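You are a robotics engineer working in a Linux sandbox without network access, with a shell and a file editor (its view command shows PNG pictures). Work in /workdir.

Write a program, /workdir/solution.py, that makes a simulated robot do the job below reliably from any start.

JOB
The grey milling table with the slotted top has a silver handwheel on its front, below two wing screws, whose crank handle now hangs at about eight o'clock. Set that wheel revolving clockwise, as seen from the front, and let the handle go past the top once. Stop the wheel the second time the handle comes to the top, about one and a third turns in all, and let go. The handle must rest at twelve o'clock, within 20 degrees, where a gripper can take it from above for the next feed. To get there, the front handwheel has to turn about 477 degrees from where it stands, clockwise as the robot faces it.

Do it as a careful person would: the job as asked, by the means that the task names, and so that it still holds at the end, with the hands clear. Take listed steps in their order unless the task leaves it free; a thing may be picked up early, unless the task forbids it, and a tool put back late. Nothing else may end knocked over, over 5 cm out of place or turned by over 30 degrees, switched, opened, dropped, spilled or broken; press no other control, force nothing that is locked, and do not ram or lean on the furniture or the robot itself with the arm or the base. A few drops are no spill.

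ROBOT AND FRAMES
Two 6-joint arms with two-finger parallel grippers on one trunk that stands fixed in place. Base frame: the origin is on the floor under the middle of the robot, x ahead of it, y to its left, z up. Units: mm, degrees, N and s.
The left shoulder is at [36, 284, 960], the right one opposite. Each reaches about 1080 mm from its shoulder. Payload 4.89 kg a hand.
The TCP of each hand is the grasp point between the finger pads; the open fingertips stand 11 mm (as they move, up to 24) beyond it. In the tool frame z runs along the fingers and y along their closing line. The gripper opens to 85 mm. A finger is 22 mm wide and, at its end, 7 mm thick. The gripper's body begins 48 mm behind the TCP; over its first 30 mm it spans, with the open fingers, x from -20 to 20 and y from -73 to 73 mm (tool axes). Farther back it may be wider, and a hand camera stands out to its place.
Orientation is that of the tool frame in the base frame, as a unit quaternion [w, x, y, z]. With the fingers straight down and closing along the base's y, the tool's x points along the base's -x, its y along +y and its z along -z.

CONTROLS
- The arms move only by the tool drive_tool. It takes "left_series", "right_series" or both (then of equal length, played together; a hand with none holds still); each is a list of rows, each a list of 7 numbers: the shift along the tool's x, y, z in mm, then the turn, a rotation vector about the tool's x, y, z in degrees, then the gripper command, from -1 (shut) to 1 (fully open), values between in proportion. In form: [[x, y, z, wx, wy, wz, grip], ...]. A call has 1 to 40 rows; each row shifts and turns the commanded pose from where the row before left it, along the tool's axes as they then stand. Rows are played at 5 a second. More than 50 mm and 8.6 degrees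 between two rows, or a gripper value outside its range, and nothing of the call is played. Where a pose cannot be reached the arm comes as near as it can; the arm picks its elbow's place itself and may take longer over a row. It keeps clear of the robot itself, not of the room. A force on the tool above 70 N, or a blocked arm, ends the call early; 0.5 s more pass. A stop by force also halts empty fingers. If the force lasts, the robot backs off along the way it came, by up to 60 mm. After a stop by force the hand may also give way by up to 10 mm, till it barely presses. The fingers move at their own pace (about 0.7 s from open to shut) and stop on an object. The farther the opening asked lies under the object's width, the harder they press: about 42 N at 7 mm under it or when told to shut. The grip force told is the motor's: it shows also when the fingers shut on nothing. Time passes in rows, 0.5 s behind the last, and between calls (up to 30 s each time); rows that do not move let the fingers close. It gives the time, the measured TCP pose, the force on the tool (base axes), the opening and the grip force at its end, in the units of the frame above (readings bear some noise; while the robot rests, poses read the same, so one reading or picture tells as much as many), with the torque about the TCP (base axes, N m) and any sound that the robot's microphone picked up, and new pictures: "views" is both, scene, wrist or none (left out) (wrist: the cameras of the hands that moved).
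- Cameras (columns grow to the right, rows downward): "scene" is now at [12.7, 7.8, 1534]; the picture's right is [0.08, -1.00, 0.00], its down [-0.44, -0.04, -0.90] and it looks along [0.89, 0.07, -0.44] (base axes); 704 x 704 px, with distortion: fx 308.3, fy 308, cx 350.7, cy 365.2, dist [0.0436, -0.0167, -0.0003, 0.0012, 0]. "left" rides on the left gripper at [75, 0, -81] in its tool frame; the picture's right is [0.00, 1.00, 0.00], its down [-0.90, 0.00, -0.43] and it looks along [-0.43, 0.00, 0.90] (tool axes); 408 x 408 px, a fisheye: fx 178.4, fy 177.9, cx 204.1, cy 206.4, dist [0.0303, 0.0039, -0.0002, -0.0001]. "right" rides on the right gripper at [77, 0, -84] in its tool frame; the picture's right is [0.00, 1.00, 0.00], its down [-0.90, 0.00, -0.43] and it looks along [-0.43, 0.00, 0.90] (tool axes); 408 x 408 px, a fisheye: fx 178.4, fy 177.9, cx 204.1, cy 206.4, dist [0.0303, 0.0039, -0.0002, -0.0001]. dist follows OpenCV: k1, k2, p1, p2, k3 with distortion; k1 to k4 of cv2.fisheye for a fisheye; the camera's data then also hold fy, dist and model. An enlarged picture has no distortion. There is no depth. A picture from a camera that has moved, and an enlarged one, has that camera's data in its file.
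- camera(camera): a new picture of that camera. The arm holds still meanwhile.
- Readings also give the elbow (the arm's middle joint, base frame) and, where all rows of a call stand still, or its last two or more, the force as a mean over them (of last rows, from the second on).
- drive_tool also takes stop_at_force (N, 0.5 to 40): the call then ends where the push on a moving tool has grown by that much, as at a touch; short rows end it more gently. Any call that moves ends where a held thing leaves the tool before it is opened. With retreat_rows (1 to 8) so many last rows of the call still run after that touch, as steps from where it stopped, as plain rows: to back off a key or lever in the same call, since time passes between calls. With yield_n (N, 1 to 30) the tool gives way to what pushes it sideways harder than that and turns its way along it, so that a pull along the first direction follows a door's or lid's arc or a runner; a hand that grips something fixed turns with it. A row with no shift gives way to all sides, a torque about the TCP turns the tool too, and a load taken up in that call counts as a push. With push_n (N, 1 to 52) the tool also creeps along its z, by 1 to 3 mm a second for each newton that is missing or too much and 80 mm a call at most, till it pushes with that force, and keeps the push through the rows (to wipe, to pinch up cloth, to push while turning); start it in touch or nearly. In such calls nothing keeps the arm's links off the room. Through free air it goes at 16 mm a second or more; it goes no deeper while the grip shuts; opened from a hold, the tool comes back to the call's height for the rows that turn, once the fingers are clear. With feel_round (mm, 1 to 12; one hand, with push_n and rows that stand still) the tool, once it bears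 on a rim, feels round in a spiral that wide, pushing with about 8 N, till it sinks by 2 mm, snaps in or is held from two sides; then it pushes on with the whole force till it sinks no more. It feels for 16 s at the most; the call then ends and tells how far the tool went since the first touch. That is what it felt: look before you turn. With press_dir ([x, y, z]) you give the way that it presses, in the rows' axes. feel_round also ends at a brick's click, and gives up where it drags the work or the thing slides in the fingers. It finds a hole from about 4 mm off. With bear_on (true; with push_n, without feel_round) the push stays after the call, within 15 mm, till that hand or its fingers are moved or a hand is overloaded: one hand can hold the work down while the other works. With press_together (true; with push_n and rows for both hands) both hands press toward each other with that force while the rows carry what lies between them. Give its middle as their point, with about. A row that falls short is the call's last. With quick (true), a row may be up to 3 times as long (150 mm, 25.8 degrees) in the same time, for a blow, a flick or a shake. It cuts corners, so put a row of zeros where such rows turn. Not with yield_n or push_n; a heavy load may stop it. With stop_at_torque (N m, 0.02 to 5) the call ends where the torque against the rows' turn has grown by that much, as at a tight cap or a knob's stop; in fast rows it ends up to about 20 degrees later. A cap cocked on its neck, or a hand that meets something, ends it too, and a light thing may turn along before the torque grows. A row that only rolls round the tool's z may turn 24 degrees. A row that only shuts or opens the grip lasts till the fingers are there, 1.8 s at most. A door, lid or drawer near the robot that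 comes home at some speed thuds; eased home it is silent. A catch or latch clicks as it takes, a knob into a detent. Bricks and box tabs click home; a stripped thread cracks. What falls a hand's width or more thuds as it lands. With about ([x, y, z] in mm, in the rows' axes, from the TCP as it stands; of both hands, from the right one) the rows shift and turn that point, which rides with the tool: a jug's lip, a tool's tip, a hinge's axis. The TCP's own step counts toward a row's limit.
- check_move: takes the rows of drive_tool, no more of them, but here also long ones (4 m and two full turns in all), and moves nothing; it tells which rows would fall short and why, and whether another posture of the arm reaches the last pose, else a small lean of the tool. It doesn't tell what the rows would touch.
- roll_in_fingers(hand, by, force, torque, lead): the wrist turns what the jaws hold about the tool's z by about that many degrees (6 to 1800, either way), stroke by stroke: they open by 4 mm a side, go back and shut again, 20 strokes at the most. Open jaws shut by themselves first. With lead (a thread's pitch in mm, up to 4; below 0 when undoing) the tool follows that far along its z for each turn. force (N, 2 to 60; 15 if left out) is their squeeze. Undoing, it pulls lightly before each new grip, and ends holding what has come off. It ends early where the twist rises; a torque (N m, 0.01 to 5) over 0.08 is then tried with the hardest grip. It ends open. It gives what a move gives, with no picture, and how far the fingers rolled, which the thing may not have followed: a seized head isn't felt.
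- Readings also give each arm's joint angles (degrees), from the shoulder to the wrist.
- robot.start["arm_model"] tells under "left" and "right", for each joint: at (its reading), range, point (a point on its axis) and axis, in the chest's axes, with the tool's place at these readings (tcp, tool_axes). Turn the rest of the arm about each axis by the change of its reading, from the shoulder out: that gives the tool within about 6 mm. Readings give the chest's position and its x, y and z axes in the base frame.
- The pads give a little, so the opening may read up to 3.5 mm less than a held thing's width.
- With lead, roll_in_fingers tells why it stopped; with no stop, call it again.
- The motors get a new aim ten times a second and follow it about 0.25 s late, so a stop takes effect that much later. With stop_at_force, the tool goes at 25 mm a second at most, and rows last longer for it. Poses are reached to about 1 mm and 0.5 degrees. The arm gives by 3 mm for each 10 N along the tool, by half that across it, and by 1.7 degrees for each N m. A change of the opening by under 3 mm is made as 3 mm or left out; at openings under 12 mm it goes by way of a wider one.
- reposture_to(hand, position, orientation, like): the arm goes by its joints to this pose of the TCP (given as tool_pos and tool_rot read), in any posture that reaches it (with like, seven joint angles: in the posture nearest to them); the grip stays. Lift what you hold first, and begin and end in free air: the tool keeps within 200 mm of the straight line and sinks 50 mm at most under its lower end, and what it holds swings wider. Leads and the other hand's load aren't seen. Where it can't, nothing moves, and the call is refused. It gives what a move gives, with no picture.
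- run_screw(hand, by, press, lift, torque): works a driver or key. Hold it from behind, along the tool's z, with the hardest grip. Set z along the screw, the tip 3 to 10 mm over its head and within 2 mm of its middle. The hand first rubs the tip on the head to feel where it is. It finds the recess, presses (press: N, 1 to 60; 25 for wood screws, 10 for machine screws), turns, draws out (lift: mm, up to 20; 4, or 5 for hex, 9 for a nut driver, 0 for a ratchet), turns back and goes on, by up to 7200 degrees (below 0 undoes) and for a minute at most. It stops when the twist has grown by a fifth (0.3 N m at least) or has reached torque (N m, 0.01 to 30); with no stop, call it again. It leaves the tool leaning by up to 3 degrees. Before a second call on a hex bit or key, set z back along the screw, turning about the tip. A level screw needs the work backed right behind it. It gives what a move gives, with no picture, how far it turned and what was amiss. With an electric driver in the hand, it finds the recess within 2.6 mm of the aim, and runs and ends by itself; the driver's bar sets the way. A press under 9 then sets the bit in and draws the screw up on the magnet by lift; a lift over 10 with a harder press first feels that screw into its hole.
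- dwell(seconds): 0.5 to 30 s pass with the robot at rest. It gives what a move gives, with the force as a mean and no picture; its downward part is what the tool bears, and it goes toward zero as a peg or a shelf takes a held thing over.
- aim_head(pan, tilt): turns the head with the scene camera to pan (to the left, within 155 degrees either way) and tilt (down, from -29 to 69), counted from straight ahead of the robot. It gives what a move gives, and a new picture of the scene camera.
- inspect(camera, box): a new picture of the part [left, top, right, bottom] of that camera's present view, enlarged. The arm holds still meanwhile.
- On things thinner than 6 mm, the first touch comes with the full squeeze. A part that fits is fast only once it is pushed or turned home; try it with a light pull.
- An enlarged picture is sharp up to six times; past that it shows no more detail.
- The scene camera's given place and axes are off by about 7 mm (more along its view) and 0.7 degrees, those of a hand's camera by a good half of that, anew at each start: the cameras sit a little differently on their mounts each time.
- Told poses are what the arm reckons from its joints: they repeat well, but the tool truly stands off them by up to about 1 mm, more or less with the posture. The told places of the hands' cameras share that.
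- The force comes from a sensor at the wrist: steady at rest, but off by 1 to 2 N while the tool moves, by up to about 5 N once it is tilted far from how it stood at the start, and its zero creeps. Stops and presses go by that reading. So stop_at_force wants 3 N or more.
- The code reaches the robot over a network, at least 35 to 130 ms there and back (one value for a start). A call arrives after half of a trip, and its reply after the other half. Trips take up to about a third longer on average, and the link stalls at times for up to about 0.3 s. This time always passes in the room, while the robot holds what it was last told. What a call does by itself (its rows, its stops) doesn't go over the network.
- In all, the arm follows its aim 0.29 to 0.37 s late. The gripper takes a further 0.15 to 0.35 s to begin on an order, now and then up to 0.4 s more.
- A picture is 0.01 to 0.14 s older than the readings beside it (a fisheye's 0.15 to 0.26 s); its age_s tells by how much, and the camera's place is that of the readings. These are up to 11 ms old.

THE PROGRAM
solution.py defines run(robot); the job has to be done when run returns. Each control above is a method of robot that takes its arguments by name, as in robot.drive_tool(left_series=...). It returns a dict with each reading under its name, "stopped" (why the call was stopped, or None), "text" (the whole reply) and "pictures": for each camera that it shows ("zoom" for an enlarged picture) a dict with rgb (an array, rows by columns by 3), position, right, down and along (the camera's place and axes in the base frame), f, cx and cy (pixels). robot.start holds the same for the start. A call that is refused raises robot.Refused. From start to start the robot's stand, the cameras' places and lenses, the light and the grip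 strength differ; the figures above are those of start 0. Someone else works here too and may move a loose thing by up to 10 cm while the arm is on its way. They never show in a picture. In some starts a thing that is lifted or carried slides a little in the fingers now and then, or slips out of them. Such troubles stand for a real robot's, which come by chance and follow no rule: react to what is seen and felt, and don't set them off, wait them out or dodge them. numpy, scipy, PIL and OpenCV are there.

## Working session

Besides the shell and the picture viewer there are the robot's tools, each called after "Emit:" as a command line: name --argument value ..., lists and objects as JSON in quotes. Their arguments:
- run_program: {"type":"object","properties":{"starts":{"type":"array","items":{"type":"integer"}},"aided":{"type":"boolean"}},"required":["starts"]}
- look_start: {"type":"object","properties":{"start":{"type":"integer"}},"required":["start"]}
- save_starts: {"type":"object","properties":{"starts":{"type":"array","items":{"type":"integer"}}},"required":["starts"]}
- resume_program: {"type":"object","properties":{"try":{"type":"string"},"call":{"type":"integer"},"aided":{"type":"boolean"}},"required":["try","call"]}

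Start 0 reads:
clock: 0.0
left_tool_pos: [523.3, 200.8, 1145.7]
left_tool_rot: [0.0, 0.0, 1.0, 0.0]
left_contact_force: [0.0, 0.0, 0.0]
left_torque: [0.0, 0.0, 0.0]
left_finger_gap: 85.2
left_finger_force: 0.0
left_joint angles: [10.1, 0.3, 0.0, 89.3, 89.6, 90.0, 10.1]
left_elbow: [61.1, 413.0, 1385.0]
right_tool_pos: [526.8, -190.3, 1126.4]
right_tool_rot: [0.0, 0.0, 1.0, 0.001]
right_contact_force: [0.0, 0.0, 0.0]
right_torque: [0.0, 0.0, 0.0]
right_finger_gap: 85.2
right_finger_force: 0.0
right_joint angles: [11.3, 1.5, 0.0, 90.9, 92.4, 89.9, 11.3]
right_elbow: [68.9, -410.9, 1384.9]
chest position: [-0.0, -0.1, 959.9]
chest axes: [[1.0, -0.0002, 0.0], [0.0002, 1.0, 0.0], [0.0, 0.0, 1.0]]
head pan, tilt: [4.5, 26.3]
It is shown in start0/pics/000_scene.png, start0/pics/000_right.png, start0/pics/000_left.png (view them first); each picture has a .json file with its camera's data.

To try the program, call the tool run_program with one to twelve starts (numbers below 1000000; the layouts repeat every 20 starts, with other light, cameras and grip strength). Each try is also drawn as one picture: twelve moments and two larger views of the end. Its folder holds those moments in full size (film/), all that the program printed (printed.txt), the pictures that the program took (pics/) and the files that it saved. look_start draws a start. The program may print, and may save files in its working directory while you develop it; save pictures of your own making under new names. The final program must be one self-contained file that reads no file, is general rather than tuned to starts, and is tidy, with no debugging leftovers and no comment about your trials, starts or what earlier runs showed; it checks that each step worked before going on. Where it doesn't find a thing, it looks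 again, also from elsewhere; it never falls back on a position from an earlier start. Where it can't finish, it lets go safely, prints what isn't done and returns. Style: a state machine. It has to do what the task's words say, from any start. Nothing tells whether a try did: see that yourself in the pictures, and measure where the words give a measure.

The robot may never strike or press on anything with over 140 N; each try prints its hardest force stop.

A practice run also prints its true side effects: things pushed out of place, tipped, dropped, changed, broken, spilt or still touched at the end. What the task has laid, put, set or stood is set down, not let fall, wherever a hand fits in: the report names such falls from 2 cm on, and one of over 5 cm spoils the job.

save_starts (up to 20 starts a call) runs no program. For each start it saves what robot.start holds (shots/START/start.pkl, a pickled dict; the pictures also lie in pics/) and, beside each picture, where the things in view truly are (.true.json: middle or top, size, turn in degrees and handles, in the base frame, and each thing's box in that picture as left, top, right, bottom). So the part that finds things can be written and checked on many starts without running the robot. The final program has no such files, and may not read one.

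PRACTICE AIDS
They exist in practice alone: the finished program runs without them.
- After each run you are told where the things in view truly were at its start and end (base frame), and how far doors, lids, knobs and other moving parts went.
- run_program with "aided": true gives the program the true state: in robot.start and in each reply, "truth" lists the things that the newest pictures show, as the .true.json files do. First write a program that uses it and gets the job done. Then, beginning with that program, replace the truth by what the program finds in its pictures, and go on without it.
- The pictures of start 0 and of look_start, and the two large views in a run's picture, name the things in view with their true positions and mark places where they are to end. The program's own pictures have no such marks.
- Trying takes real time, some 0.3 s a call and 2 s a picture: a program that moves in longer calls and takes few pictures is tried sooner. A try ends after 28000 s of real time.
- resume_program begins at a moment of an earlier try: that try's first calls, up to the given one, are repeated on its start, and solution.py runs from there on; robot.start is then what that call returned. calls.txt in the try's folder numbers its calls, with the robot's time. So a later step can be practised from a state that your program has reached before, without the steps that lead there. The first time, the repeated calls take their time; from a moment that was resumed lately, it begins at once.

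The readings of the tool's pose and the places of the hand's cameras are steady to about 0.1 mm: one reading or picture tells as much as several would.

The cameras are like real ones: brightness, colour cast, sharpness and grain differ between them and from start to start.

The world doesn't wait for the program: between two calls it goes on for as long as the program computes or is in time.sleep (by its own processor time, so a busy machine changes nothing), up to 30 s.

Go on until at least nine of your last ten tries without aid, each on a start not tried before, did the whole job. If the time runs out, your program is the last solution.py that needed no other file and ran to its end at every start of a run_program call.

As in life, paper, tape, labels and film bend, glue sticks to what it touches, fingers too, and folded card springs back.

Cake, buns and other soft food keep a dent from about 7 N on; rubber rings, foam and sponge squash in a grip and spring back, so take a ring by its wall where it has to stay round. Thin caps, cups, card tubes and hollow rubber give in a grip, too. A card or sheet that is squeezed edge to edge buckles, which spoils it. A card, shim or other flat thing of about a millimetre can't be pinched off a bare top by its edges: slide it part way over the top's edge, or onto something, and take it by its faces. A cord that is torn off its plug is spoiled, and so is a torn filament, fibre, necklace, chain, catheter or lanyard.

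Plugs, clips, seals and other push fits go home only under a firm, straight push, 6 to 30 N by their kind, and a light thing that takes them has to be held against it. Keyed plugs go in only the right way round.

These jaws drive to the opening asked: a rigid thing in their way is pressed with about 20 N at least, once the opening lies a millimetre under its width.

```bash
cd /workdir; ls -laR . | head -50; cat start0/pics/*.json
```

```text
.:
total 16
drwxr-xr-x  4 agent agent 4096 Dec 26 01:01 .
drwxr-xr-x 22 root  root  4096 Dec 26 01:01 ..
drwxr-xr-x  2 agent agent 4096 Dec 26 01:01 pics
drwxr-xr-x  3 agent agent 4096 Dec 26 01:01 start0

./pics:
total 8
drwxr-xr-x 2 agent agent 4096 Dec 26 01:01 .
drwxr-xr-x 4 agent agent 4096 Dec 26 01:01 ..

./start0:
total 12
drwxr-xr-x 3 agent agent 4096 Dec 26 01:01 .
drwxr-xr-x 4 agent agent 4096 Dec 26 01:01 ..
drwxr-xr-x 2 agent agent 4096 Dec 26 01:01 pics

./start0/pics:
total 1156
drwxr-xr-x 2 agent agent   4096 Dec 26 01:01 .
drwxr-xr-x 3 agent agent   4096 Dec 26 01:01 ..
-rw-r--r-- 1 agent agent    270 Jan  1  1970 000_left.json
-rw-r--r-- 1 agent agent 216378 Jan  1  1970 000_left.png
-rw-r--r-- 1 agent agent    270 Jan  1  1970 000_right.json
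-rw-r--r-- 1 agent agent 236422 Jan  1  1970 000_right.png
-rw-r--r-- 1 agent agent    268 Jan  1  1970 000_scene.json
-rw-r--r-- 1 agent agent 705519 Jan  1  1970 000_scene.png
{"position": [447.9, 200.8, 1226.8], "right": [0.0006, 1.0, 0.0012], "down": [0.9021, -0.0011, 0.4314], "along": [0.4314, 0.0008, -0.9021], "f": 178.4, "cx": 204.1, "cy": 206.4, "fy": 177.9, "dist": [0.0303, 0.0039, -0.0002, -0.0001], "model": "fisheye", "age_s": 0.224}{"position": [449.6, -190.6, 1210.9], "right": [0.0008, 1.0, 0.0025], "down": [0.9024, -0.0018, 0.4309], "along": [0.4309, 0.0019, -0.9024], "f": 178.4, "cx": 204.1, "cy": 206.4, "fy": 177.9, "dist": [0.0303, 0.0039, -0.0002, -0.0001], "model": "fisheye", "age_s": 0.21}{"position": [12.7, 7.8, 1534.0], "right": [0.079, -0.9969, 0.0], "down": [-0.4411, -0.035, -0.8968], "along": [0.894, 0.0709, -0.4425], "f": 308.3, "cx": 350.7, "cy": 365.2, "fy": 308.0, "dist": [0.0436, -0.0167, -0.0003, 0.0012, 0], "model": "radial", "age_s": 0.04}
```

View /workdir/start0/pics/000_scene.png

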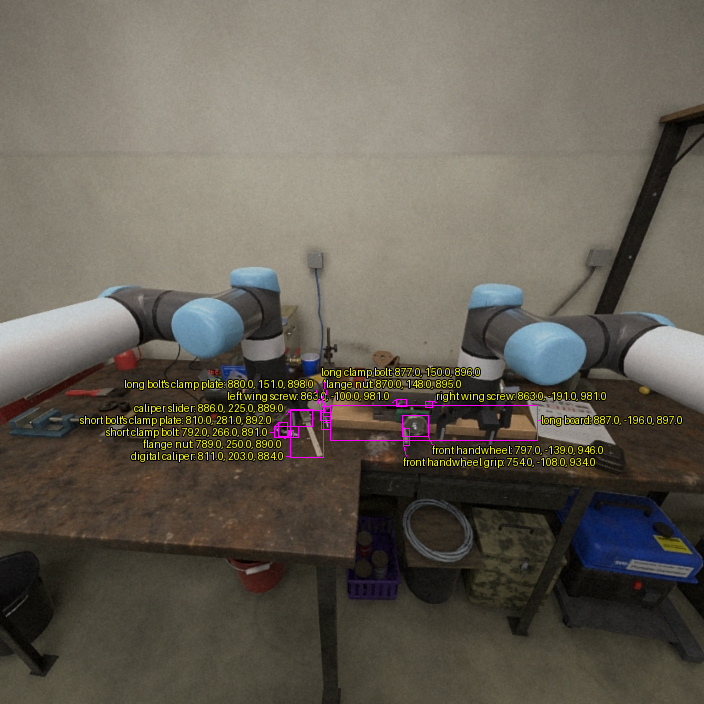

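View /workdir/start0/pics/000_right.png

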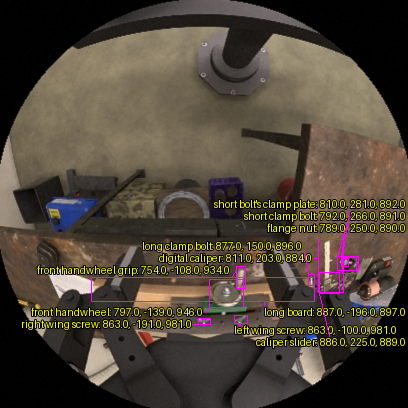

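View /workdir/start0/pics/000_left.png

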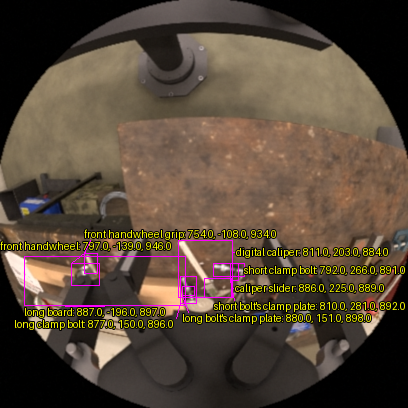

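Emit:
save_starts --starts '[0,1,2,3,4,5,6,7,8,9,10,11,12,13,14,15,16,17,18,19]'

```text
shots/0: start.pkl, pics/000_scene.true.json, pics/000_right.true.json, pics/000_left.true.json
shots/1: start.pkl, pics/000_scene.true.json, pics/000_right.true.json, pics/000_left.true.json
shots/2: start.pkl, pics/000_scene.true.json, pics/000_right.true.json, pics/000_left.true.json
shots/3: start.pkl, pics/000_scene.true.json, pics/000_right.true.json, pics/000_left.true.json
shots/4: start.pkl, pics/000_scene.true.json, pics/000_right.true.json, pics/000_left.true.json
shots/5: start.pkl, pics/000_scene.true.json, pics/000_right.true.json, pics/000_left.true.json
shots/6: start.pkl, pics/000_scene.true.json, pics/000_right.true.json, pics/000_left.true.json
shots/7: start.pkl, pics/000_scene.true.json, pics/000_right.true.json, pics/000_left.true.json
shots/8: start.pkl, pics/000_scene.true.json, pics/000_right.true.json, pics/000_left.true.json
shots/9: start.pkl, pics/000_scene.true.json, pics/000_right.true.json, pics/000_left.true.json
shots/10: start.pkl, pics/000_scene.true.json, pics/000_right.true.json, pics/000_left.true.json
shots/11: start.pkl, pics/000_scene.true.json, pics/000_right.true.json, pics/000_left.true.json
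shots/12: start.pkl, pics/000_scene.true.json, pics/000_right.true.json, pics/000_left.true.json
shots/13: start.pkl, pics/000_scene.true.json, pics/000_right.true.json, pics/000_left.true.json
shots/14: start.pkl, pics/000_scene.true.json, pics/000_right.true.json, pics/000_left.true.json
shots/15: start.pkl, pics/000_scene.true.json, pics/000_right.true.json, pics/000_left.true.json
shots/16: start.pkl, pics/000_scene.true.json, pics/000_right.true.json, pics/000_left.true.json
shots/17: start.pkl, pics/000_scene.true.json, pics/000_right.true.json, pics/000_left.true.json
shots/18: start.pkl, pics/000_scene.true.json, pics/000_right.true.json, pics/000_left.true.json
shots/19: start.pkl, pics/000_scene.true.json, pics/000_right.true.json, pics/000_left.true.json
```

```bash
cd /workdir; ls shots/0 shots/0/pics; cat shots/0/pics/000_scene.true.json; echo; python3 -c "
import pickle
d=pickle.load(open('shots/0/start.pkl','rb'))
for k,v in d.items():
    if k=='pictures':
        for c,p in v.items(): print(c,{a:(b.shape if hasattr(b,'shape') else b) for a,b in p.items()})
    else: print(k,repr(v))
"; nproc; free -g; python3 -V; pip list 2>/dev/null
```

```text
shots/0:
pics
start.pkl

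shots/0/pics:
000_left.json
000_left.png
000_left.true.json
000_right.json
000_right.png
000_right.true.json
000_scene.json
000_scene.png
000_scene.true.json
{"time_s": 0.0, "things": [{"name": "front handwheel", "centre": [797.0, -139.0, 946.0], "handles": [[751.0, -108.0, 934.0]], "moves": "turns", "axis": [1.0, 0.0, 0.0], "pivot": [824.0, -139.0, 946.0], "now": -0.1, "shut_open": [0.0, 360.0], "box": [402, 415, 428, 436]}, {"name": "front handwheel grip", "centre": [754.0, -108.0, 934.0], "moves": "turns", "axis": [-1.0, 0.0, 0.0], "pivot": [787.0, -108.0, 934.0], "now": 0.0, "shut_open": [0.0, 360.0], "box": [403, 428, 409, 445]}, {"name": "right wing screw", "centre": [863.0, -191.0, 981.0], "handles": [[858.0, -191.0, 981.0]], "moves": "turns", "axis": [1.0, 0.0, 0.0], "pivot": [879.0, -191.0, 981.0], "now": 0.0, "shut_open": [0.0, 180.0], "box": [425, 401, 432, 407]}, {"name": "flange nut", "centre": [789.0, 250.0, 890.0], "size": [20.0, 23.0, 10.0], "yaw": 77.0, "tilt": 93, "foot_top_z": [880.0, 900.0], "box": [288, 430, 293, 437]}, {"name": "left wing screw", "centre": [863.0, -100.0, 981.0], "handles": [[858.0, -100.0, 981.0]], "moves": "turns", "axis": [1.0, 0.0, 0.0], "pivot": [879.0, -100.0, 981.0], "now": 0.0, "shut_open": [0.0, 180.0], "box": [396, 399, 406, 406]}, {"name": "short clamp bolt", "centre": [792.0, 266.0, 891.0], "size": [18.0, 19.0, 82.0], "yaw": 77.0, "tilt": 93, "foot_top_z": [879.0, 902.0], "box": [274, 426, 298, 437]}, {"name": "short bolt's clamp plate", "centre": [810.0, 281.0, 892.0], "moves": "slides", "axis": [-0.22, -0.97, -0.05], "now": 11.0, "shut_open": [0.0, 66.0], "box": [278, 422, 287, 436]}, {"name": "digital caliper", "centre": [811.0, 203.0, 884.0], "size": [244.0, 72.0, 3.0], "yaw": -156.0, "tilt": 1, "foot_top_z": [880.0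, 888.0], "box": [290, 410, 323, 457]}, {"name": "long board", "centre": [887.0, -196.0, 897.0], "size": [658.0, 87.0, 35.0], "yaw": -90.0, "tilt": 0, "foot_top_z": [880.0, 915.0], "box": [330, 405, 537, 440]}, {"name": "flange nut", "centre": [870.0, 148.0, 895.0], "size": [20.0, 23.0, 10.0], "yaw": -70.0, "tilt": 105, "foot_top_z": [882.0, 907.0], "box": [323, 416, 330, 422]}, {"name": "long bolt's clamp plate", "centre": [880.0, 151.0, 898.0], "moves": "slides", "axis": [-0.91, -0.32, -0.25], "now": 31.5, "shut_open": [0.0, 76.0], "box": [320, 412, 330, 420]}, {"name": "long clamp bolt", "centre": [877.0, 150.0, 896.0], "size": [18.0, 19.0, 92.0], "yaw": -70.0, "tilt": 105, "foot_top_z": [875.0, 918.0], "box": [321, 406, 330, 429]}, {"name": "caliper slider", "centre": [886.0, 225.0, 889.0], "handles": [[865.0, 214.0, 890.0]], "moves": "slides", "axis": [-0.91, -0.41, -0.02], "now": 0.0, "shut_open": [0.0, 150.0], "box": [290, 409, 312, 426]}]}
stopped None
text 'clock: 0.0\nleft_tool_pos: [523.3, 200.8, 1145.7]\nleft_tool_rot: [0.0, 0.0, 1.0, 0.0]\nleft_contact_force: [0.0, 0.0, 0.0]\nleft_torque: [0.0, 0.0, 0.0]\nleft_finger_gap: 85.2\nleft_finger_force: 0.0\nleft_joint angles: [10.1, 0.3, 0.0, 89.3, 89.6, 90.0, 10.1]\nleft_elbow: [61.1, 413.0, 1385.0]\nright_tool_pos: [526.8, -190.3, 1126.4]\nright_tool_rot: [0.0, 0.0, 1.0, 0.001]\nright_contact_force: [0.0, 0.0, 0.0]\nright_torque: [0.0, 0.0, 0.0]\nright_finger_gap: 85.2\nright_finger_force: 0.0\nright_joint angles: [11.3, 1.5, 0.0, 90.9, 92.4, 89.9, 11.3]\nright_elbow: [68.9, -410.9, 1384.9]\nchest position: [-0.0, -0.1, 959.9]\nchest axes: [[1.0, -0.0002, 0.0], [0.0002, 1.0, 0.0], [0.0, 0.0, 1.0]]\nhead pan, tilt: [4.5, 26.3]'
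clock 0.0
left_tool_pos [523.3, 200.8, 1145.7]
left_tool_rot [0.0, 0.0, 1.0, 0.0]
left_contact_force [0.0, 0.0, 0.0]
left_torque [0.0, 0.0, 0.0]
left_finger_gap 85.2
left_finger_force 0.0
left_joint angles [10.1, 0.3, 0.0, 89.3, 89.6, 90.0, 10.1]
left_elbow [61.1, 413.0, 1385.0]
right_tool_pos [526.8, -190.3, 1126.4]
right_tool_rot [0.0, 0.0, 1.0, 0.001]
right_contact_force [0.0, 0.0, 0.0]
right_torque [0.0, 0.0, 0.0]
right_finger_gap 85.2
right_finger_force 0.0
right_joint angles [11.3, 1.5, 0.0, 90.9, 92.4, 89.9, 11.3]
right_elbow [68.9, -410.9, 1384.9]
chest position [-0.0, -0.1, 959.9]
chest axes [[1.0, -0.0002, 0.0], [0.0002, 1.0, 0.0], [0.0, 0.0, 1.0]]
head pan, tilt [4.5, 26.3]
scene {'position': (3,), 'right': (3,), 'down': (3,), 'along': (3,), 'f': 308.3, 'cx': 350.7, 'cy': 365.2, 'fy': 308.0, 'dist': (5,), 'model': 'radial', 'age_s': 0.04, 'rgb': (704, 704, 3)}
right {'position': (3,), 'right': (3,), 'down': (3,), 'along': (3,), 'f': 178.4, 'cx': 204.1, 'cy': 206.4, 'fy': 177.9, 'dist': (4,), 'model': 'fisheye', 'age_s': 0.21, 'rgb': (408, 408, 3)}
left {'position': (3,), 'right': (3,), 'down': (3,), 'along': (3,), 'f': 178.4, 'cx': 204.1, 'cy': 206.4, 'fy': 177.9, 'dist': (4,), 'model': 'fisheye', 'age_s': 0.224, 'rgb': (408, 408, 3)}
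arm_model {'left': {'at': [10.14, 0.34, 0.0, 89.25, 89.62, 89.99, 10.12], 'range': [[-170.0, 170.0], [-95.0, 112.0], [0.0, 0.0], [2.0, 164.0], [-66.0, 273.0], [-170.0, 170.0], [-175.0, 175.0]], 'point': [[60.0, 420.0, 0.0], [35.7, 284.2, 0.0], [35.7, 284.2, 0.0], [61.3, 412.7, 425.0], [447.2, 343.7, 427.7], [424.8, 218.6, 427.7], [523.3, 201.0, 327.8]], 'axis': [[0.0, 0.0, -1.0], [0.176, 0.9844, 0.0], [0.0, 0.0, 0.0], [0.176, 0.9844, 0.0], [-0.176, -0.9844, 0.0], [0.9844, -0.176, 0.0004], [-0.0003, 0.0002, 1.0]], 'slides': [False, False, False, False, False, False, False], 'tcp': [523.3, 201.0, 185.7], 'tool_axes': [[-1.0, 0.0003, -0.0003], [0.0003, 1.0, -0.0002], [0.0003, -0.0002, -1.0]]}, 'right': {'at': [11.25, 1.48, 0.0, 90.93, 92.43, 89.94, 11.28], 'range': [[-170.0, 170.0], [-95.0, 112.0], [0.0, 0.0], [2.0, 164.0], [-66.0, 273.0], [-170.0, 170.0], [-175.0, 175.0]], 'point': [[60.0, -420.0, 0.0], [33.1, -284.7, 0.0], [33.1, -284.7, 0.0], [69.4, -411.0, 424.9], [453.5, -334.6, 408.4], [428.7, -210.0, 408.4], [526.8, -190.4, 308.4]], 'axis': [[0.0, 0.0, 1.0], [-0.1951, 0.9808, 0.0], [0.0, 0.0, 0.0], [-0.1951, 0.9808, 0.0], [0.1951, -0.9808, 0.0], [-0.9808, -0.1951, -0.0003], [0.0001, 0.0011, -1.0]], 'slides': [False, False, False, False, False, False, False], 'tcp': [526.8, -190.2, 166.3], 'tool_axes': [[-1.0, 0.0004, -0.0001], [0.0004, 1.0, 0.0011], [0.0001, 0.0011, -1.0]]}}
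2
               total        used        free      shared  buff/cache   available
Mem:               3           0           3           0           0           3
Swap:              0           0           0
Python 3.13.15
```

```bash
cd /workdir; python3 -c "
import json,pickle
for s in range(20):
    t=json.load(open(f'shots/{s}/pics/000_scene.true.json'))
    d=pickle.load(open(f'shots/{s}/start.pkl','rb'))
    print(s, d['left_tool_pos'],d['right_tool_pos'], d.get('head pan, tilt'), d['chest position'] if 'chest position' in d else None)
    L=t if isinstance(t,list) else t.get('things',t)
    for x in L:
        if 'wheel' in str(x) or 'wing' in str(x): print('   ',x)
"
```

```text
0 [523.3, 200.8, 1145.7] [526.8, -190.3, 1126.4] [4.5, 26.3] [-0.0, -0.1, 959.9]
    {'name': 'front handwheel', 'centre': [797.0, -139.0, 946.0], 'handles': [[751.0, -108.0, 934.0]], 'moves': 'turns', 'axis': [1.0, 0.0, 0.0], 'pivot': [824.0, -139.0, 946.0], 'now': -0.1, 'shut_open': [0.0, 360.0], 'box': [402, 415, 428, 436]}
    {'name': 'front handwheel grip', 'centre': [754.0, -108.0, 934.0], 'moves': 'turns', 'axis': [-1.0, 0.0, 0.0], 'pivot': [787.0, -108.0, 934.0], 'now': 0.0, 'shut_open': [0.0, 360.0], 'box': [403, 428, 409, 445]}
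    {'name': 'right wing screw', 'centre': [863.0, -191.0, 981.0], 'handles': [[858.0, -191.0, 981.0]], 'moves': 'turns', 'axis': [1.0, 0.0, 0.0], 'pivot': [879.0, -191.0, 981.0], 'now': 0.0, 'shut_open': [0.0, 180.0], 'box': [425, 401, 432, 407]}
    {'name': 'left wing screw', 'centre': [863.0, -100.0, 981.0], 'handles': [[858.0, -100.0, 981.0]], 'moves': 'turns', 'axis': [1.0, 0.0, 0.0], 'pivot': [879.0, -100.0, 981.0], 'now': 0.0, 'shut_open': [0.0, 180.0], 'box': [396, 399, 406, 406]}
1 [610.1, 269.1, 1145.5] [524.7, -197.6, 1107.2] [-8.8, 43.6] [-0.0, 0.2, 960.0]
    {'name': 'front handwheel', 'centre': [747.0, -89.0, 946.0], 'handles': [[701.0, -58.0, 934.0]], 'moves': 'turns', 'axis': [1.0, 0.0, 0.0], 'pivot': [774.0, -89.0, 946.0], 'now': -0.1, 'shut_open': [0.0, 360.0], 'box': [322, 307, 349, 332]}
    {'name': 'front handwheel grip', 'centre': [704.0, -58.0, 934.0], 'moves': 'turns', 'axis': [-1.0, 0.0, 0.0], 'pivot': [737.0, -58.0, 934.0], 'now': 0.0, 'shut_open': [0.0, 360.0], 'box': [323, 326, 330, 343]}
    {'name': 'right wing screw', 'centre': [813.0, -141.0, 981.0], 'handles': [[808.0, -141.0, 981.0]], 'moves': 'turns', 'axis': [1.0, 0.0, 0.0], 'pivot': [829.0, -141.0, 981.0], 'now': 0.0, 'shut_open': [0.0, 180.0], 'box': [345, 289, 357, 297]}
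    {'name': 'left wing screw', 'centre': [813.0, -50.0, 981.0], 'handles': [[808.0, -50.0, 981.0]], 'moves': 'turns', 'axis': [1.0, 0.0, 0.0], 'pivot': [829.0, -50.0, 981.0], 'now': 0.0, 'shut_open': [0.0, 180.0], 'box': [313, 292, 324, 300]}
2 [662.4, 378.0, 1070.9] [539.0, -152.3, 1085.9] [-4.6, 45.0] [-0.1, -0.1, 959.8]
    {'name': 'front handwheel', 'centre': [797.0, -89.0, 946.0], 'handles': [[751.0, -58.0, 934.0]], 'moves': 'turns', 'axis': [1.0, 0.0, 0.0], 'pivot': [824.0, -89.0, 946.0], 'now': -0.1, 'shut_open': [0.0, 360.0], 'box': [339, 292, 366, 317]}
    {'name': 'front handwheel grip', 'centre': [754.0, -58.0, 934.0], 'moves': 'turns', 'axis': [-1.0, 0.0, 0.0], 'pivot': [787.0, -58.0, 934.0], 'now': 0.0, 'shut_open': [0.0, 360.0], 'box': [340, 310, 347, 327]}
    {'name': 'pink grinding wheel', 'centre': [921.0, 479.0, 940.0], 'moves': 'turns', 'axis': [0.0, -1.0, 0.0], 'pivot': [921.0, 494.0, 940.0], 'now': -0.0, 'shut_open': [0.0, 360.0], 'box': [132, 281, 175, 301]}
3 [529.7, 183.6, 1159.0] [545.9, -250.8, 1145.2] [8.5, 25.2] [-0.0, -0.2, 960.1]
    {'name': 'front handwheel', 'centre': [797.0, -139.0, 946.0], 'handles': [[751.0, -108.0, 934.0]], 'moves': 'turns', 'axis': [1.0, 0.0, 0.0], 'pivot': [824.0, -139.0, 946.0], 'now': -0.1, 'shut_open': [0.0, 360.0], 'box': [421, 426, 446, 447]}
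    {'name': 'front handwheel grip', 'centre': [754.0, -108.0, 934.0], 'moves': 'turns', 'axis': [-1.0, 0.0, 0.0], 'pivot': [787.0, -108.0, 934.0], 'now': 0.0, 'shut_open': [0.0, 360.0], 'box': [422, 439, 428, 455]}
    {'name': 'right wing screw', 'centre': [863.0, -191.0, 981.0], 'handles': [[858.0, -191.0, 981.0]], 'moves': 'turns', 'axis': [1.0, 0.0, 0.0], 'pivot': [879.0, -191.0, 981.0], 'now': 0.0, 'shut_open': [0.0, 180.0], 'box': [444, 413, 455, 419]}
    {'name': 'left wing screw', 'centre': [863.0, -100.0, 981.0], 'handles': [[858.0, -100.0, 981.0]], 'moves': 'turns', 'axis': [1.0, 0.0, 0.0], 'pivot': [879.0, -100.0, 981.0], 'now': 0.0, 'shut_open': [0.0, 180.0], 'box': [416, 411, 426, 417]}
4 [559.5, 292.4, 1157.2] [522.8, -202.0, 1105.9] [-14.8, 46.5] [0.1, 0.2, 960.0]
    {'name': 'front handwheel', 'centre': [747.0, -89.0, 946.0], 'handles': [[701.0, -58.0, 934.0]], 'moves': 'turns', 'axis': [1.0, 0.0, 0.0], 'pivot': [774.0, -89.0, 946.0], 'now': -0.1, 'shut_open': [0.0, 360.0], 'box': [285, 289, 316, 315]}
    {'name': 'front handwheel grip', 'centre': [704.0, -58.0, 934.0], 'moves': 'turns', 'axis': [-1.0, 0.0, 0.0], 'pivot': [737.0, -58.0, 934.0], 'now': 0.0, 'shut_open': [0.0, 360.0], 'box': [288, 309, 296, 328]}
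    {'name': 'right wing screw', 'centre': [813.0, -141.0, 981.0], 'handles': [[808.0, -141.0, 981.0]], 'moves': 'turns', 'axis': [1.0, 0.0, 0.0], 'pivot': [829.0, -141.0, 981.0], 'now': 0.0, 'shut_open': [0.0, 180.0], 'box': [309, 268, 320, 276]}
    {'name': 'left wing screw', 'centre': [813.0, -50.0, 981.0], 'handles': [[808.0, -50.0, 981.0]], 'moves': 'turns', 'axis': [1.0, 0.0, 0.0], 'pivot': [829.0, -50.0, 981.0], 'now': 0.0, 'shut_open': [0.0, 180.0], 'box': [274, 273, 285, 282]}
5 [529.3, 184.6, 1067.0] [531.1, -179.2, 1069.2] [8.7, 33.8] [0.1, 0.1, 959.8]
    {'name': 'front handwheel', 'centre': [797.0, -89.0, 946.0], 'handles': [[751.0, -58.0, 934.0]], 'moves': 'turns', 'axis': [1.0, 0.0, 0.0], 'pivot': [824.0, -89.0, 946.0], 'now': -0.1, 'shut_open': [0.0, 360.0], 'box': [421, 372, 452, 398]}
    {'name': 'front handwheel grip', 'centre': [754.0, -58.0, 934.0], 'moves': 'turns', 'axis': [-1.0, 0.0, 0.0], 'pivot': [787.0, -58.0, 934.0], 'now': 0.0, 'shut_open': [0.0, 360.0], 'box': [420, 388, 427, 407]}
    {'name': 'right wing screw', 'centre': [864.0, -141.0, 981.0], 'handles': [[858.0, -141.0, 981.0]], 'moves': 'turns', 'axis': [1.0, 0.0, 0.0], 'pivot': [879.0, -141.0, 981.0], 'now': 0.0, 'shut_open': [0.0, 180.0], 'box': [451, 356, 464, 363]}
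    {'name': 'left wing screw', 'centre': [864.0, -50.0, 981.0], 'handles': [[858.0, -50.0, 981.0]], 'moves': 'turns', 'axis': [1.0, 0.0, 0.0], 'pivot': [879.0, -50.0, 981.0], 'now': 0.0, 'shut_open': [0.0, 180.0], 'box': [416, 353, 429, 360]}
6 [519.9, 210.4, 1139.9] [608.5, -248.4, 1071.2] [-6.8, 28.8] [-0.1, -0.0, 960.0]
    {'name': 'front handwheel', 'centre': [797.0, -139.0, 946.0], 'handles': [[751.0, -108.0, 934.0]], 'moves': 'turns', 'axis': [1.0, 0.0, 0.0], 'pivot': [824.0, -139.0, 946.0], 'now': -0.1, 'shut_open': [0.0, 360.0], 'box': [354, 402, 381, 426]}
    {'name': 'front handwheel grip', 'centre': [754.0, -108.0, 934.0], 'moves': 'turns', 'axis': [-1.0, 0.0, 0.0], 'pivot': [787.0, -108.0, 934.0], 'now': 0.0, 'shut_open': [0.0, 360.0], 'box': [356, 418, 363, 436]}
    {'name': 'right wing screw', 'centre': [863.0, -191.0, 981.0], 'handles': [[858.0, -191.0, 981.0]], 'moves': 'turns', 'axis': [1.0, 0.0, 0.0], 'pivot': [879.0, -191.0, 981.0], 'now': 0.0, 'shut_open': [0.0, 180.0], 'box': [376, 386, 387, 392]}
    {'name': 'left wing screw', 'centre': [863.0, -100.0, 981.0], 'handles': [[858.0, -100.0, 981.0]], 'moves': 'turns', 'axis': [1.0, 0.0, 0.0], 'pivot': [879.0, -100.0, 981.0], 'now': 0.0, 'shut_open': [0.0, 180.0], 'box': [346, 387, 356, 395]}
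    {'name': 'end handwheel', 'centre': [964.0, -428.0, 989.0], 'handles': [[982.0, -475.0, 962.0]], 'moves': 'turns', 'axis': [0.0, 1.0, 0.0], 'pivot': [964.0, -401.0, 989.0], 'now': 0.0, 'shut_open': [0.0, 360.0]}
7 [590.9, 273.7, 1129.1] [518.5, -212.5, 1117.3] [-5.8, 41.7] [0.0, -0.0, 960.0]
    {'name': 'front handwheel', 'centre': [747.0, -89.0, 946.0], 'handles': [[701.0, -58.0, 934.0]], 'moves': 'turns', 'axis': [1.0, 0.0, 0.0], 'pivot': [774.0, -89.0, 946.0], 'now': -0.1, 'shut_open': [0.0, 360.0], 'box': [340, 328, 365, 349]}
    {'name': 'front handwheel grip', 'centre': [704.0, -58.0, 934.0], 'moves': 'turns', 'axis': [-1.0, 0.0, 0.0], 'pivot': [737.0, -58.0, 934.0], 'now': 0.0, 'shut_open': [0.0, 360.0], 'box': [341, 343, 347, 358]}
    {'name': 'right wing screw', 'centre': [813.0, -141.0, 981.0], 'handles': [[808.0, -141.0, 981.0]], 'moves': 'turns', 'axis': [1.0, 0.0, 0.0], 'pivot': [829.0, -141.0, 981.0], 'now': 0.0, 'shut_open': [0.0, 180.0], 'box': [362, 312, 372, 318]}
    {'name': 'left wing screw', 'centre': [813.0, -50.0, 981.0], 'handles': [[808.0, -50.0, 981.0]], 'moves': 'turns', 'axis': [1.0, 0.0, 0.0], 'pivot': [829.0, -50.0, 981.0], 'now': 0.0, 'shut_open': [0.0, 180.0], 'box': [334, 313, 343, 321]}
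8 [583.0, 317.1, 1121.5] [523.7, -199.1, 1102.7] [-10.5, 24.2] [0.0, 0.0, 960.0]
    {'name': 'front handwheel', 'centre': [797.0, -89.0, 946.0], 'handles': [[751.0, -58.0, 934.0]], 'moves': 'turns', 'axis': [1.0, 0.0, 0.0], 'pivot': [824.0, -89.0, 946.0], 'now': -0.1, 'shut_open': [0.0, 360.0], 'box': [321, 418, 345, 439]}
    {'name': 'front handwheel grip', 'centre': [754.0, -58.0, 934.0], 'moves': 'turns', 'axis': [-1.0, 0.0, 0.0], 'pivot': [787.0, -58.0, 934.0], 'now': 0.0, 'shut_open': [0.0, 360.0], 'box': [323, 433, 329, 449]}
    {'name': 'right wing screw', 'centre': [863.0, -141.0, 981.0], 'handles': [[858.0, -141.0, 981.0]], 'moves': 'turns', 'axis': [1.0, 0.0, 0.0], 'pivot': [879.0, -141.0, 981.0], 'now': 0.0, 'shut_open': [0.0, 180.0], 'box': [341, 404, 350, 409]}
    {'name': 'left wing screw', 'centre': [863.0, -50.0, 981.0], 'handles': [[858.0, -50.0, 981.0]], 'moves': 'turns', 'axis': [1.0, 0.0, 0.0], 'pivot': [879.0, -50.0, 981.0], 'now': 0.0, 'shut_open': [0.0, 180.0], 'box': [315, 406, 324, 413]}
    {'name': 'pink grinding wheel', 'centre': [921.0, 479.0, 940.0], 'moves': 'turns', 'axis': [0.0, -1.0, 0.0], 'pivot': [921.0, 494.0, 940.0], 'now': -0.0, 'shut_open': [0.0, 360.0], 'box': [142, 419, 171, 438]}
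9 [613.1, 243.5, 1106.9] [571.3, -310.3, 1136.7] [-0.8, 41.3] [0.1, -0.1, 960.1]
    {'name': 'front handwheel', 'centre': [797.0, -139.0, 946.0], 'handles': [[751.0, -108.0, 934.0]], 'moves': 'turns', 'axis': [1.0, 0.0, 0.0], 'pivot': [824.0, -139.0, 946.0], 'now': -0.1, 'shut_open': [0.0, 360.0], 'box': [381, 314, 408, 338]}
    {'name': 'front handwheel grip', 'centre': [754.0, -108.0, 934.0], 'moves': 'turns', 'axis': [-1.0, 0.0, 0.0], 'pivot': [787.0, -108.0, 934.0], 'now': 0.0, 'shut_open': [0.0, 360.0], 'box': [381, 330, 388, 347]}
    {'name': 'right wing screw', 'centre': [863.0, -191.0, 981.0], 'handles': [[858.0, -191.0, 981.0]], 'moves': 'turns', 'axis': [1.0, 0.0, 0.0], 'pivot': [879.0, -191.0, 981.0], 'now': 0.0, 'shut_open': [0.0, 180.0], 'box': [406, 298, 417, 305]}
    {'name': 'left wing screw', 'centre': [863.0, -100.0, 981.0], 'handles': [[858.0, -100.0, 981.0]], 'moves': 'turns', 'axis': [1.0, 0.0, 0.0], 'pivot': [879.0, -100.0, 981.0], 'now': 0.0, 'shut_open': [0.0, 180.0], 'box': [374, 298, 385, 305]}
    {'name': 'pink grinding wheel', 'centre': [921.0, 429.0, 940.0], 'moves': 'turns', 'axis': [0.0, -1.0, 0.0], 'pivot': [921.0, 444.0, 940.0], 'now': -0.0, 'shut_open': [0.0, 360.0], 'box': [186, 294, 224, 314]}
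10 [506.6, 240.0, 1156.8] [526.6, -192.5, 1160.1] [-2.7, 35.2] [0.2, 0.1, 960.2]
    {'name': 'front handwheel', 'centre': [747.0, -89.0, 946.0], 'handles': [[701.0, -58.0, 934.0]], 'moves': 'turns', 'axis': [1.0, 0.0, 0.0], 'pivot': [774.0, -89.0, 946.0], 'now': -0.1, 'shut_open': [0.0, 360.0], 'box': [355, 368, 382, 390]}
    {'name': 'front handwheel grip', 'centre': [704.0, -58.0, 934.0], 'moves': 'turns', 'axis': [-1.0, 0.0, 0.0], 'pivot': [737.0, -58.0, 934.0], 'now': 0.0, 'shut_open': [0.0, 360.0], 'box': [356, 383, 362, 401]}
    {'name': 'right wing screw', 'centre': [813.0, -141.0, 981.0], 'handles': [[808.0, -141.0, 981.0]], 'moves': 'turns', 'axis': [1.0, 0.0, 0.0], 'pivot': [829.0, -141.0, 981.0], 'now': 0.0, 'shut_open': [0.0, 180.0], 'box': [379, 351, 390, 357]}
    {'name': 'left wing screw', 'centre': [813.0, -50.0, 981.0], 'handles': [[808.0, -50.0, 981.0]], 'moves': 'turns', 'axis': [1.0, 0.0, 0.0], 'pivot': [829.0, -50.0, 981.0], 'now': 0.0, 'shut_open': [0.0, 180.0], 'box': [348, 351, 359, 359]}
11 [635.8, 235.7, 1101.1] [576.9, -290.9, 1100.0] [1.8, 44.8] [0.2, -0.1, 959.9]
    {'name': 'front handwheel', 'centre': [797.0, -89.0, 946.0], 'handles': [[751.0, -58.0, 934.0]], 'moves': 'turns', 'axis': [1.0, 0.0, 0.0], 'pivot': [824.0, -89.0, 946.0], 'now': -0.1, 'shut_open': [0.0, 360.0], 'box': [377, 290, 403, 313]}
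    {'name': 'front handwheel grip', 'centre': [754.0, -58.0, 934.0], 'moves': 'turns', 'axis': [-1.0, 0.0, 0.0], 'pivot': [787.0, -58.0, 934.0], 'now': 0.0, 'shut_open': [0.0, 360.0], 'box': [377, 306, 383, 322]}
    {'name': 'right wing screw', 'centre': [863.0, -141.0, 981.0], 'handles': [[858.0, -141.0, 981.0]], 'moves': 'turns', 'axis': [1.0, 0.0, 0.0], 'pivot': [879.0, -141.0, 981.0], 'now': 0.0, 'shut_open': [0.0, 180.0], 'box': [402, 275, 413, 281]}
    {'name': 'left wing screw', 'centre': [863.0, -50.0, 981.0], 'handles': [[858.0, -50.0, 981.0]], 'moves': 'turns', 'axis': [1.0, 0.0, 0.0], 'pivot': [879.0, -50.0, 981.0], 'now': 0.0, 'shut_open': [0.0, 180.0], 'box': [371, 275, 382, 282]}
12 [626.4, 365.4, 1089.3] [535.5, -166.5, 1128.8] [-16.4, 29.9] [0.1, 0.0, 960.1]
    {'name': 'front handwheel', 'centre': [747.0, -89.0, 946.0], 'handles': [[701.0, -58.0, 934.0]], 'moves': 'turns', 'axis': [1.0, 0.0, 0.0], 'pivot': [774.0, -89.0, 946.0], 'now': -0.1, 'shut_open': [0.0, 360.0], 'box': [285, 402, 312, 426]}
    {'name': 'front handwheel grip', 'centre': [704.0, -58.0, 934.0], 'moves': 'turns', 'axis': [-1.0, 0.0, 0.0], 'pivot': [737.0, -58.0, 934.0], 'now': 0.0, 'shut_open': [0.0, 360.0], 'box': [287, 420, 294, 437]}
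    {'name': 'pink grinding wheel', 'centre': [871.0, 479.0, 940.0], 'moves': 'turns', 'axis': [0.0, -1.0, 0.0], 'pivot': [871.0, 494.0, 940.0], 'now': -0.0, 'shut_open': [0.0, 360.0], 'box': [57, 414, 108, 438]}
    {'name': 'right wing screw', 'centre': [814.0, -141.0, 981.0], 'handles': [[808.0, -141.0, 981.0]], 'moves': 'turns', 'axis': [1.0, 0.0, 0.0], 'pivot': [829.0, -141.0, 981.0], 'now': 0.0, 'shut_open': [0.0, 180.0]}
13 [637.2, 233.2, 1063.2] [530.4, -181.6, 1083.6] [-2.8, 31.9] [-0.0, 0.2, 960.1]
    {'name': 'front handwheel', 'centre': [797.0, -89.0, 946.0], 'handles': [[751.0, -58.0, 934.0]], 'moves': 'turns', 'axis': [1.0, 0.0, 0.0], 'pivot': [824.0, -89.0, 946.0], 'now': -0.1, 'shut_open': [0.0, 360.0], 'box': [355, 378, 380, 401]}
    {'name': 'front handwheel grip', 'centre': [754.0, -58.0, 934.0], 'moves': 'turns', 'axis': [-1.0, 0.0, 0.0], 'pivot': [787.0, -58.0, 934.0], 'now': 0.0, 'shut_open': [0.0, 360.0], 'box': [356, 394, 362, 410]}
    {'name': 'right wing screw', 'centre': [864.0, -141.0, 981.0], 'handles': [[858.0, -141.0, 981.0]], 'moves': 'turns', 'axis': [1.0, 0.0, 0.0], 'pivot': [879.0, -141.0, 981.0], 'now': 0.0, 'shut_open': [0.0, 180.0], 'box': [378, 363, 388, 369]}
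14 [486.7, 277.8, 1139.7] [573.4, -220.8, 1121.0] [-4.6, 30.6] [0.1, -0.1, 959.9]
    {'name': 'front handwheel', 'centre': [797.0, -89.0, 946.0], 'handles': [[751.0, -58.0, 934.0]], 'moves': 'turns', 'axis': [1.0, 0.0, 0.0], 'pivot': [824.0, -89.0, 946.0], 'now': -0.1, 'shut_open': [0.0, 360.0], 'box': [344, 386, 371, 408]}
    {'name': 'front handwheel grip', 'centre': [754.0, -58.0, 934.0], 'moves': 'turns', 'axis': [-1.0, 0.0, 0.0], 'pivot': [787.0, -58.0, 934.0], 'now': 0.0, 'shut_open': [0.0, 360.0], 'box': [345, 402, 352, 418]}
    {'name': 'right wing screw', 'centre': [863.0, -141.0, 981.0], 'handles': [[858.0, -141.0, 981.0]], 'moves': 'turns', 'axis': [1.0, 0.0, 0.0], 'pivot': [879.0, -141.0, 981.0], 'now': 0.0, 'shut_open': [0.0, 180.0], 'box': [367, 369, 378, 376]}
    {'name': 'left wing screw', 'centre': [863.0, -50.0, 981.0], 'handles': [[858.0, -50.0, 981.0]], 'moves': 'turns', 'axis': [1.0, 0.0, 0.0], 'pivot': [879.0, -50.0, 981.0], 'now': 0.0, 'shut_open': [0.0, 180.0], 'box': [337, 371, 347, 378]}
    {'name': 'end handwheel', 'centre': [964.0, -378.0, 989.0], 'handles': [[982.0, -425.0, 962.0]], 'moves': 'turns', 'axis': [0.0, 1.0, 0.0], 'pivot': [964.0, -351.0, 989.0], 'now': 0.0, 'shut_open': [0.0, 360.0]}
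15 [529.9, 181.9, 1130.6] [657.3, -318.8, 1079.0] [-2.6, 33.8] [-0.0, 0.1, 960.1]
    {'name': 'front handwheel', 'centre': [797.0, -89.0, 946.0], 'handles': [[751.0, -58.0, 934.0]], 'moves': 'turns', 'axis': [1.0, 0.0, 0.0], 'pivot': [824.0, -89.0, 946.0], 'now': -0.1, 'shut_open': [0.0, 360.0], 'box': [355, 365, 380, 387]}
    {'name': 'right wing screw', 'centre': [863.0, -141.0, 981.0], 'handles': [[858.0, -141.0, 981.0]], 'moves': 'turns', 'axis': [1.0, 0.0, 0.0], 'pivot': [879.0, -141.0, 981.0], 'now': 0.0, 'shut_open': [0.0, 180.0], 'box': [378, 350, 389, 356]}
    {'name': 'front handwheel grip', 'centre': [754.0, -58.0, 934.0], 'moves': 'turns', 'axis': [-1.0, 0.0, 0.0], 'pivot': [787.0, -58.0, 934.0], 'now': 0.0, 'shut_open': [0.0, 360.0], 'box': [356, 381, 361, 397]}
    {'name': 'end handwheel', 'centre': [964.0, -378.0, 989.0], 'handles': [[982.0, -425.0, 962.0]], 'moves': 'turns', 'axis': [0.0, 1.0, 0.0], 'pivot': [964.0, -351.0, 989.0], 'now': 0.0, 'shut_open': [0.0, 360.0], 'box': [445, 321, 460, 344]}
    {'name': 'left wing screw', 'centre': [863.0, -50.0, 981.0], 'handles': [[858.0, -50.0, 981.0]], 'moves': 'turns', 'axis': [1.0, 0.0, 0.0], 'pivot': [879.0, -50.0, 981.0], 'now': 0.0, 'shut_open': [0.0, 180.0], 'box': [348, 350, 359, 357]}
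    {'name': 'end handwheel grip', 'centre': [982.0, -422.0, 962.0], 'moves': 'turns', 'axis': [0.0, -1.0, 0.0], 'pivot': [982.0, -389.0, 962.0], 'now': -0.0, 'shut_open': [0.0, 360.0]}
16 [526.9, 191.6, 1157.9] [504.2, -244.5, 1126.4] [-5.6, 45.8] [0.1, -0.1, 959.8]
    {'name': 'front handwheel', 'centre': [797.0, -89.0, 946.0], 'handles': [[751.0, -58.0, 934.0]], 'moves': 'turns', 'axis': [1.0, 0.0, 0.0], 'pivot': [824.0, -89.0, 946.0], 'now': -0.1, 'shut_open': [0.0, 360.0], 'box': [339, 283, 366, 307]}
    {'name': 'front handwheel grip', 'centre': [754.0, -58.0, 934.0], 'moves': 'turns', 'axis': [-1.0, 0.0, 0.0], 'pivot': [787.0, -58.0, 934.0], 'now': 0.0, 'shut_open': [0.0, 360.0], 'box': [340, 300, 347, 316]}
    {'name': 'right wing screw', 'centre': [863.0, -141.0, 981.0], 'handles': [[858.0, -141.0, 981.0]], 'moves': 'turns', 'axis': [1.0, 0.0, 0.0], 'pivot': [879.0, -141.0, 981.0], 'now': 0.0, 'shut_open': [0.0, 180.0], 'box': [363, 267, 375, 273]}
    {'name': 'left wing screw', 'centre': [863.0, -50.0, 981.0], 'handles': [[858.0, -50.0, 981.0]], 'moves': 'turns', 'axis': [1.0, 0.0, 0.0], 'pivot': [879.0, -50.0, 981.0], 'now': 0.0, 'shut_open': [0.0, 180.0], 'box': [332, 268, 342, 275]}
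17 [593.7, 252.0, 1098.3] [645.2, -194.2, 1070.5] [-7.3, 26.8] [-0.0, 0.2, 960.0]
    {'name': 'front handwheel', 'centre': [797.0, -89.0, 946.0], 'handles': [[751.0, -58.0, 934.0]], 'moves': 'turns', 'axis': [1.0, 0.0, 0.0], 'pivot': [824.0, -89.0, 946.0], 'now': -0.1, 'shut_open': [0.0, 360.0], 'box': [333, 410, 357, 432]}
    {'name': 'front handwheel grip', 'centre': [754.0, -58.0, 934.0], 'moves': 'turns', 'axis': [-1.0, 0.0, 0.0], 'pivot': [787.0, -58.0, 934.0], 'now': 0.0, 'shut_open': [0.0, 360.0], 'box': [333, 426, 340, 442]}
    {'name': 'right wing screw', 'centre': [863.0, -141.0, 981.0], 'handles': [[858.0, -141.0, 981.0]], 'moves': 'turns', 'axis': [1.0, 0.0, 0.0], 'pivot': [879.0, -141.0, 981.0], 'now': 0.0, 'shut_open': [0.0, 180.0], 'box': [355, 394, 364, 401]}
    {'name': 'left wing screw', 'centre': [863.0, -50.0, 981.0], 'handles': [[858.0, -50.0, 981.0]], 'moves': 'turns', 'axis': [1.0, 0.0, 0.0], 'pivot': [879.0, -50.0, 981.0], 'now': 0.0, 'shut_open': [0.0, 180.0], 'box': [327, 396, 336, 404]}
18 [602.1, 331.8, 1138.6] [592.9, -246.7, 1154.9] [2.3, 39.0] [0.1, -0.1, 960.2]
    {'name': 'front handwheel', 'centre': [797.0, -89.0, 946.0], 'handles': [[751.0, -58.0, 934.0]], 'moves': 'turns', 'axis': [1.0, 0.0, 0.0], 'pivot': [824.0, -89.0, 946.0], 'now': -0.1, 'shut_open': [0.0, 360.0], 'box': [375, 338, 398, 359]}
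    {'name': 'front handwheel grip', 'centre': [754.0, -58.0, 934.0], 'moves': 'turns', 'axis': [-1.0, 0.0, 0.0], 'pivot': [787.0, -58.0, 934.0], 'now': 0.0, 'shut_open': [0.0, 360.0], 'box': [375, 352, 380, 367]}
    {'name': 'right wing screw', 'centre': [863.0, -141.0, 981.0], 'handles': [[858.0, -141.0, 981.0]], 'moves': 'turns', 'axis': [1.0, 0.0, 0.0], 'pivot': [879.0, -141.0, 981.0], 'now': 0.0, 'shut_open': [0.0, 180.0], 'box': [397, 324, 407, 330]}
    {'name': 'left wing screw', 'centre': [863.0, -50.0, 981.0], 'handles': [[858.0, -50.0, 981.0]], 'moves': 'turns', 'axis': [1.0, 0.0, 0.0], 'pivot': [879.0, -50.0, 981.0], 'now': 0.0, 'shut_open': [0.0, 180.0], 'box': [369, 323, 379, 330]}
    {'name': 'pink grinding wheel', 'centre': [921.0, 479.0, 940.0], 'moves': 'turns', 'axis': [0.0, -1.0, 0.0], 'pivot': [921.0, 494.0, 940.0], 'now': -0.0, 'shut_open': [0.0, 360.0], 'box': [209, 315, 242, 334]}
19 [604.2, 350.9, 1100.4] [538.0, -156.2, 1158.2] [-8.2, 24.8] [0.1, 0.0, 959.9]
    {'name': 'front handwheel', 'centre': [797.0, -89.0, 946.0], 'handles': [[751.0, -58.0, 934.0]], 'moves': 'turns', 'axis': [1.0, 0.0, 0.0], 'pivot': [824.0, -89.0, 946.0], 'now': -0.1, 'shut_open': [0.0, 360.0], 'box': [319, 421, 345, 443]}
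    {'name': 'front handwheel grip', 'centre': [754.0, -58.0, 934.0], 'moves': 'turns', 'axis': [-1.0, 0.0, 0.0], 'pivot': [787.0, -58.0, 934.0], 'now': 0.0, 'shut_open': [0.0, 360.0], 'box': [320, 436, 327, 453]}
    {'name': 'right wing screw', 'centre': [864.0, -141.0, 981.0], 'handles': [[858.0, -141.0, 981.0]], 'moves': 'turns', 'axis': [1.0, 0.0, 0.0], 'pivot': [879.0, -141.0, 981.0], 'now': 0.0, 'shut_open': [0.0, 180.0]}
    {'name': 'pink grinding wheel', 'centre': [921.0, 479.0, 940.0], 'moves': 'turns', 'axis': [0.0, -1.0, 0.0], 'pivot': [921.0, 494.0, 940.0], 'now': -0.0, 'shut_open': [0.0, 360.0], 'box': [128, 421, 169, 438]}
    {'name': 'left wing screw', 'centre': [864.0, -50.0, 981.0], 'handles': [[858.0, -50.0, 981.0]], 'moves': 'turns', 'axis': [1.0, 0.0, 0.0], 'pivot': [879.0, -50.0, 981.0], 'now': 0.0, 'shut_open': [0.0, 180.0], 'box': [313, 407, 322, 414]}
```

```bash
cd /workdir; mkdir -p dev; cat > dev/m1.py <<'E'
import pickle,json,numpy as np,cv2
tiles=[]
for s in range(20):
    d=pickle.load(open(f'shots/{s}/start.pkl','rb'))
    t=json.load(open(f'shots/{s}/pics/000_scene.true.json'))
    b=[x for x in t['things'] if x['name']=='front handwheel'][0]['box']
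    cx,cy=(b[0]+b[2])//2,(b[1]+b[3])//2
    im=d['pictures']['scene']['rgb'][cy-50:cy+40,cx-60:cx+60]
    tiles.append(cv2.resize(im,None,fx=3,fy=3,interpolation=cv2.INTER_CUBIC))
m=np.vstack([np.hstack(tiles[i*4:i*4+4]) for i in range(5)])
cv2.imwrite('dev/m1.png',m[...,::-1])
d=pickle.load(open(f'shots/15/start.pkl','rb'))
cv2.imwrite('dev/s15.png',cv2.resize(d['pictures']['scene']['rgb'][...,::-1],None,fx=1.8,fy=1.8,interpolation=cv2.INTER_CUBIC))
E
python3 dev/m1.py; python3 -c "import numpy,scipy,cv2,PIL;print(numpy.__version__,scipy.__version__,cv2.__version__,PIL.__version__)"
```

```text
2.3.5 1.16.1 4.12.0 12.3.0
```

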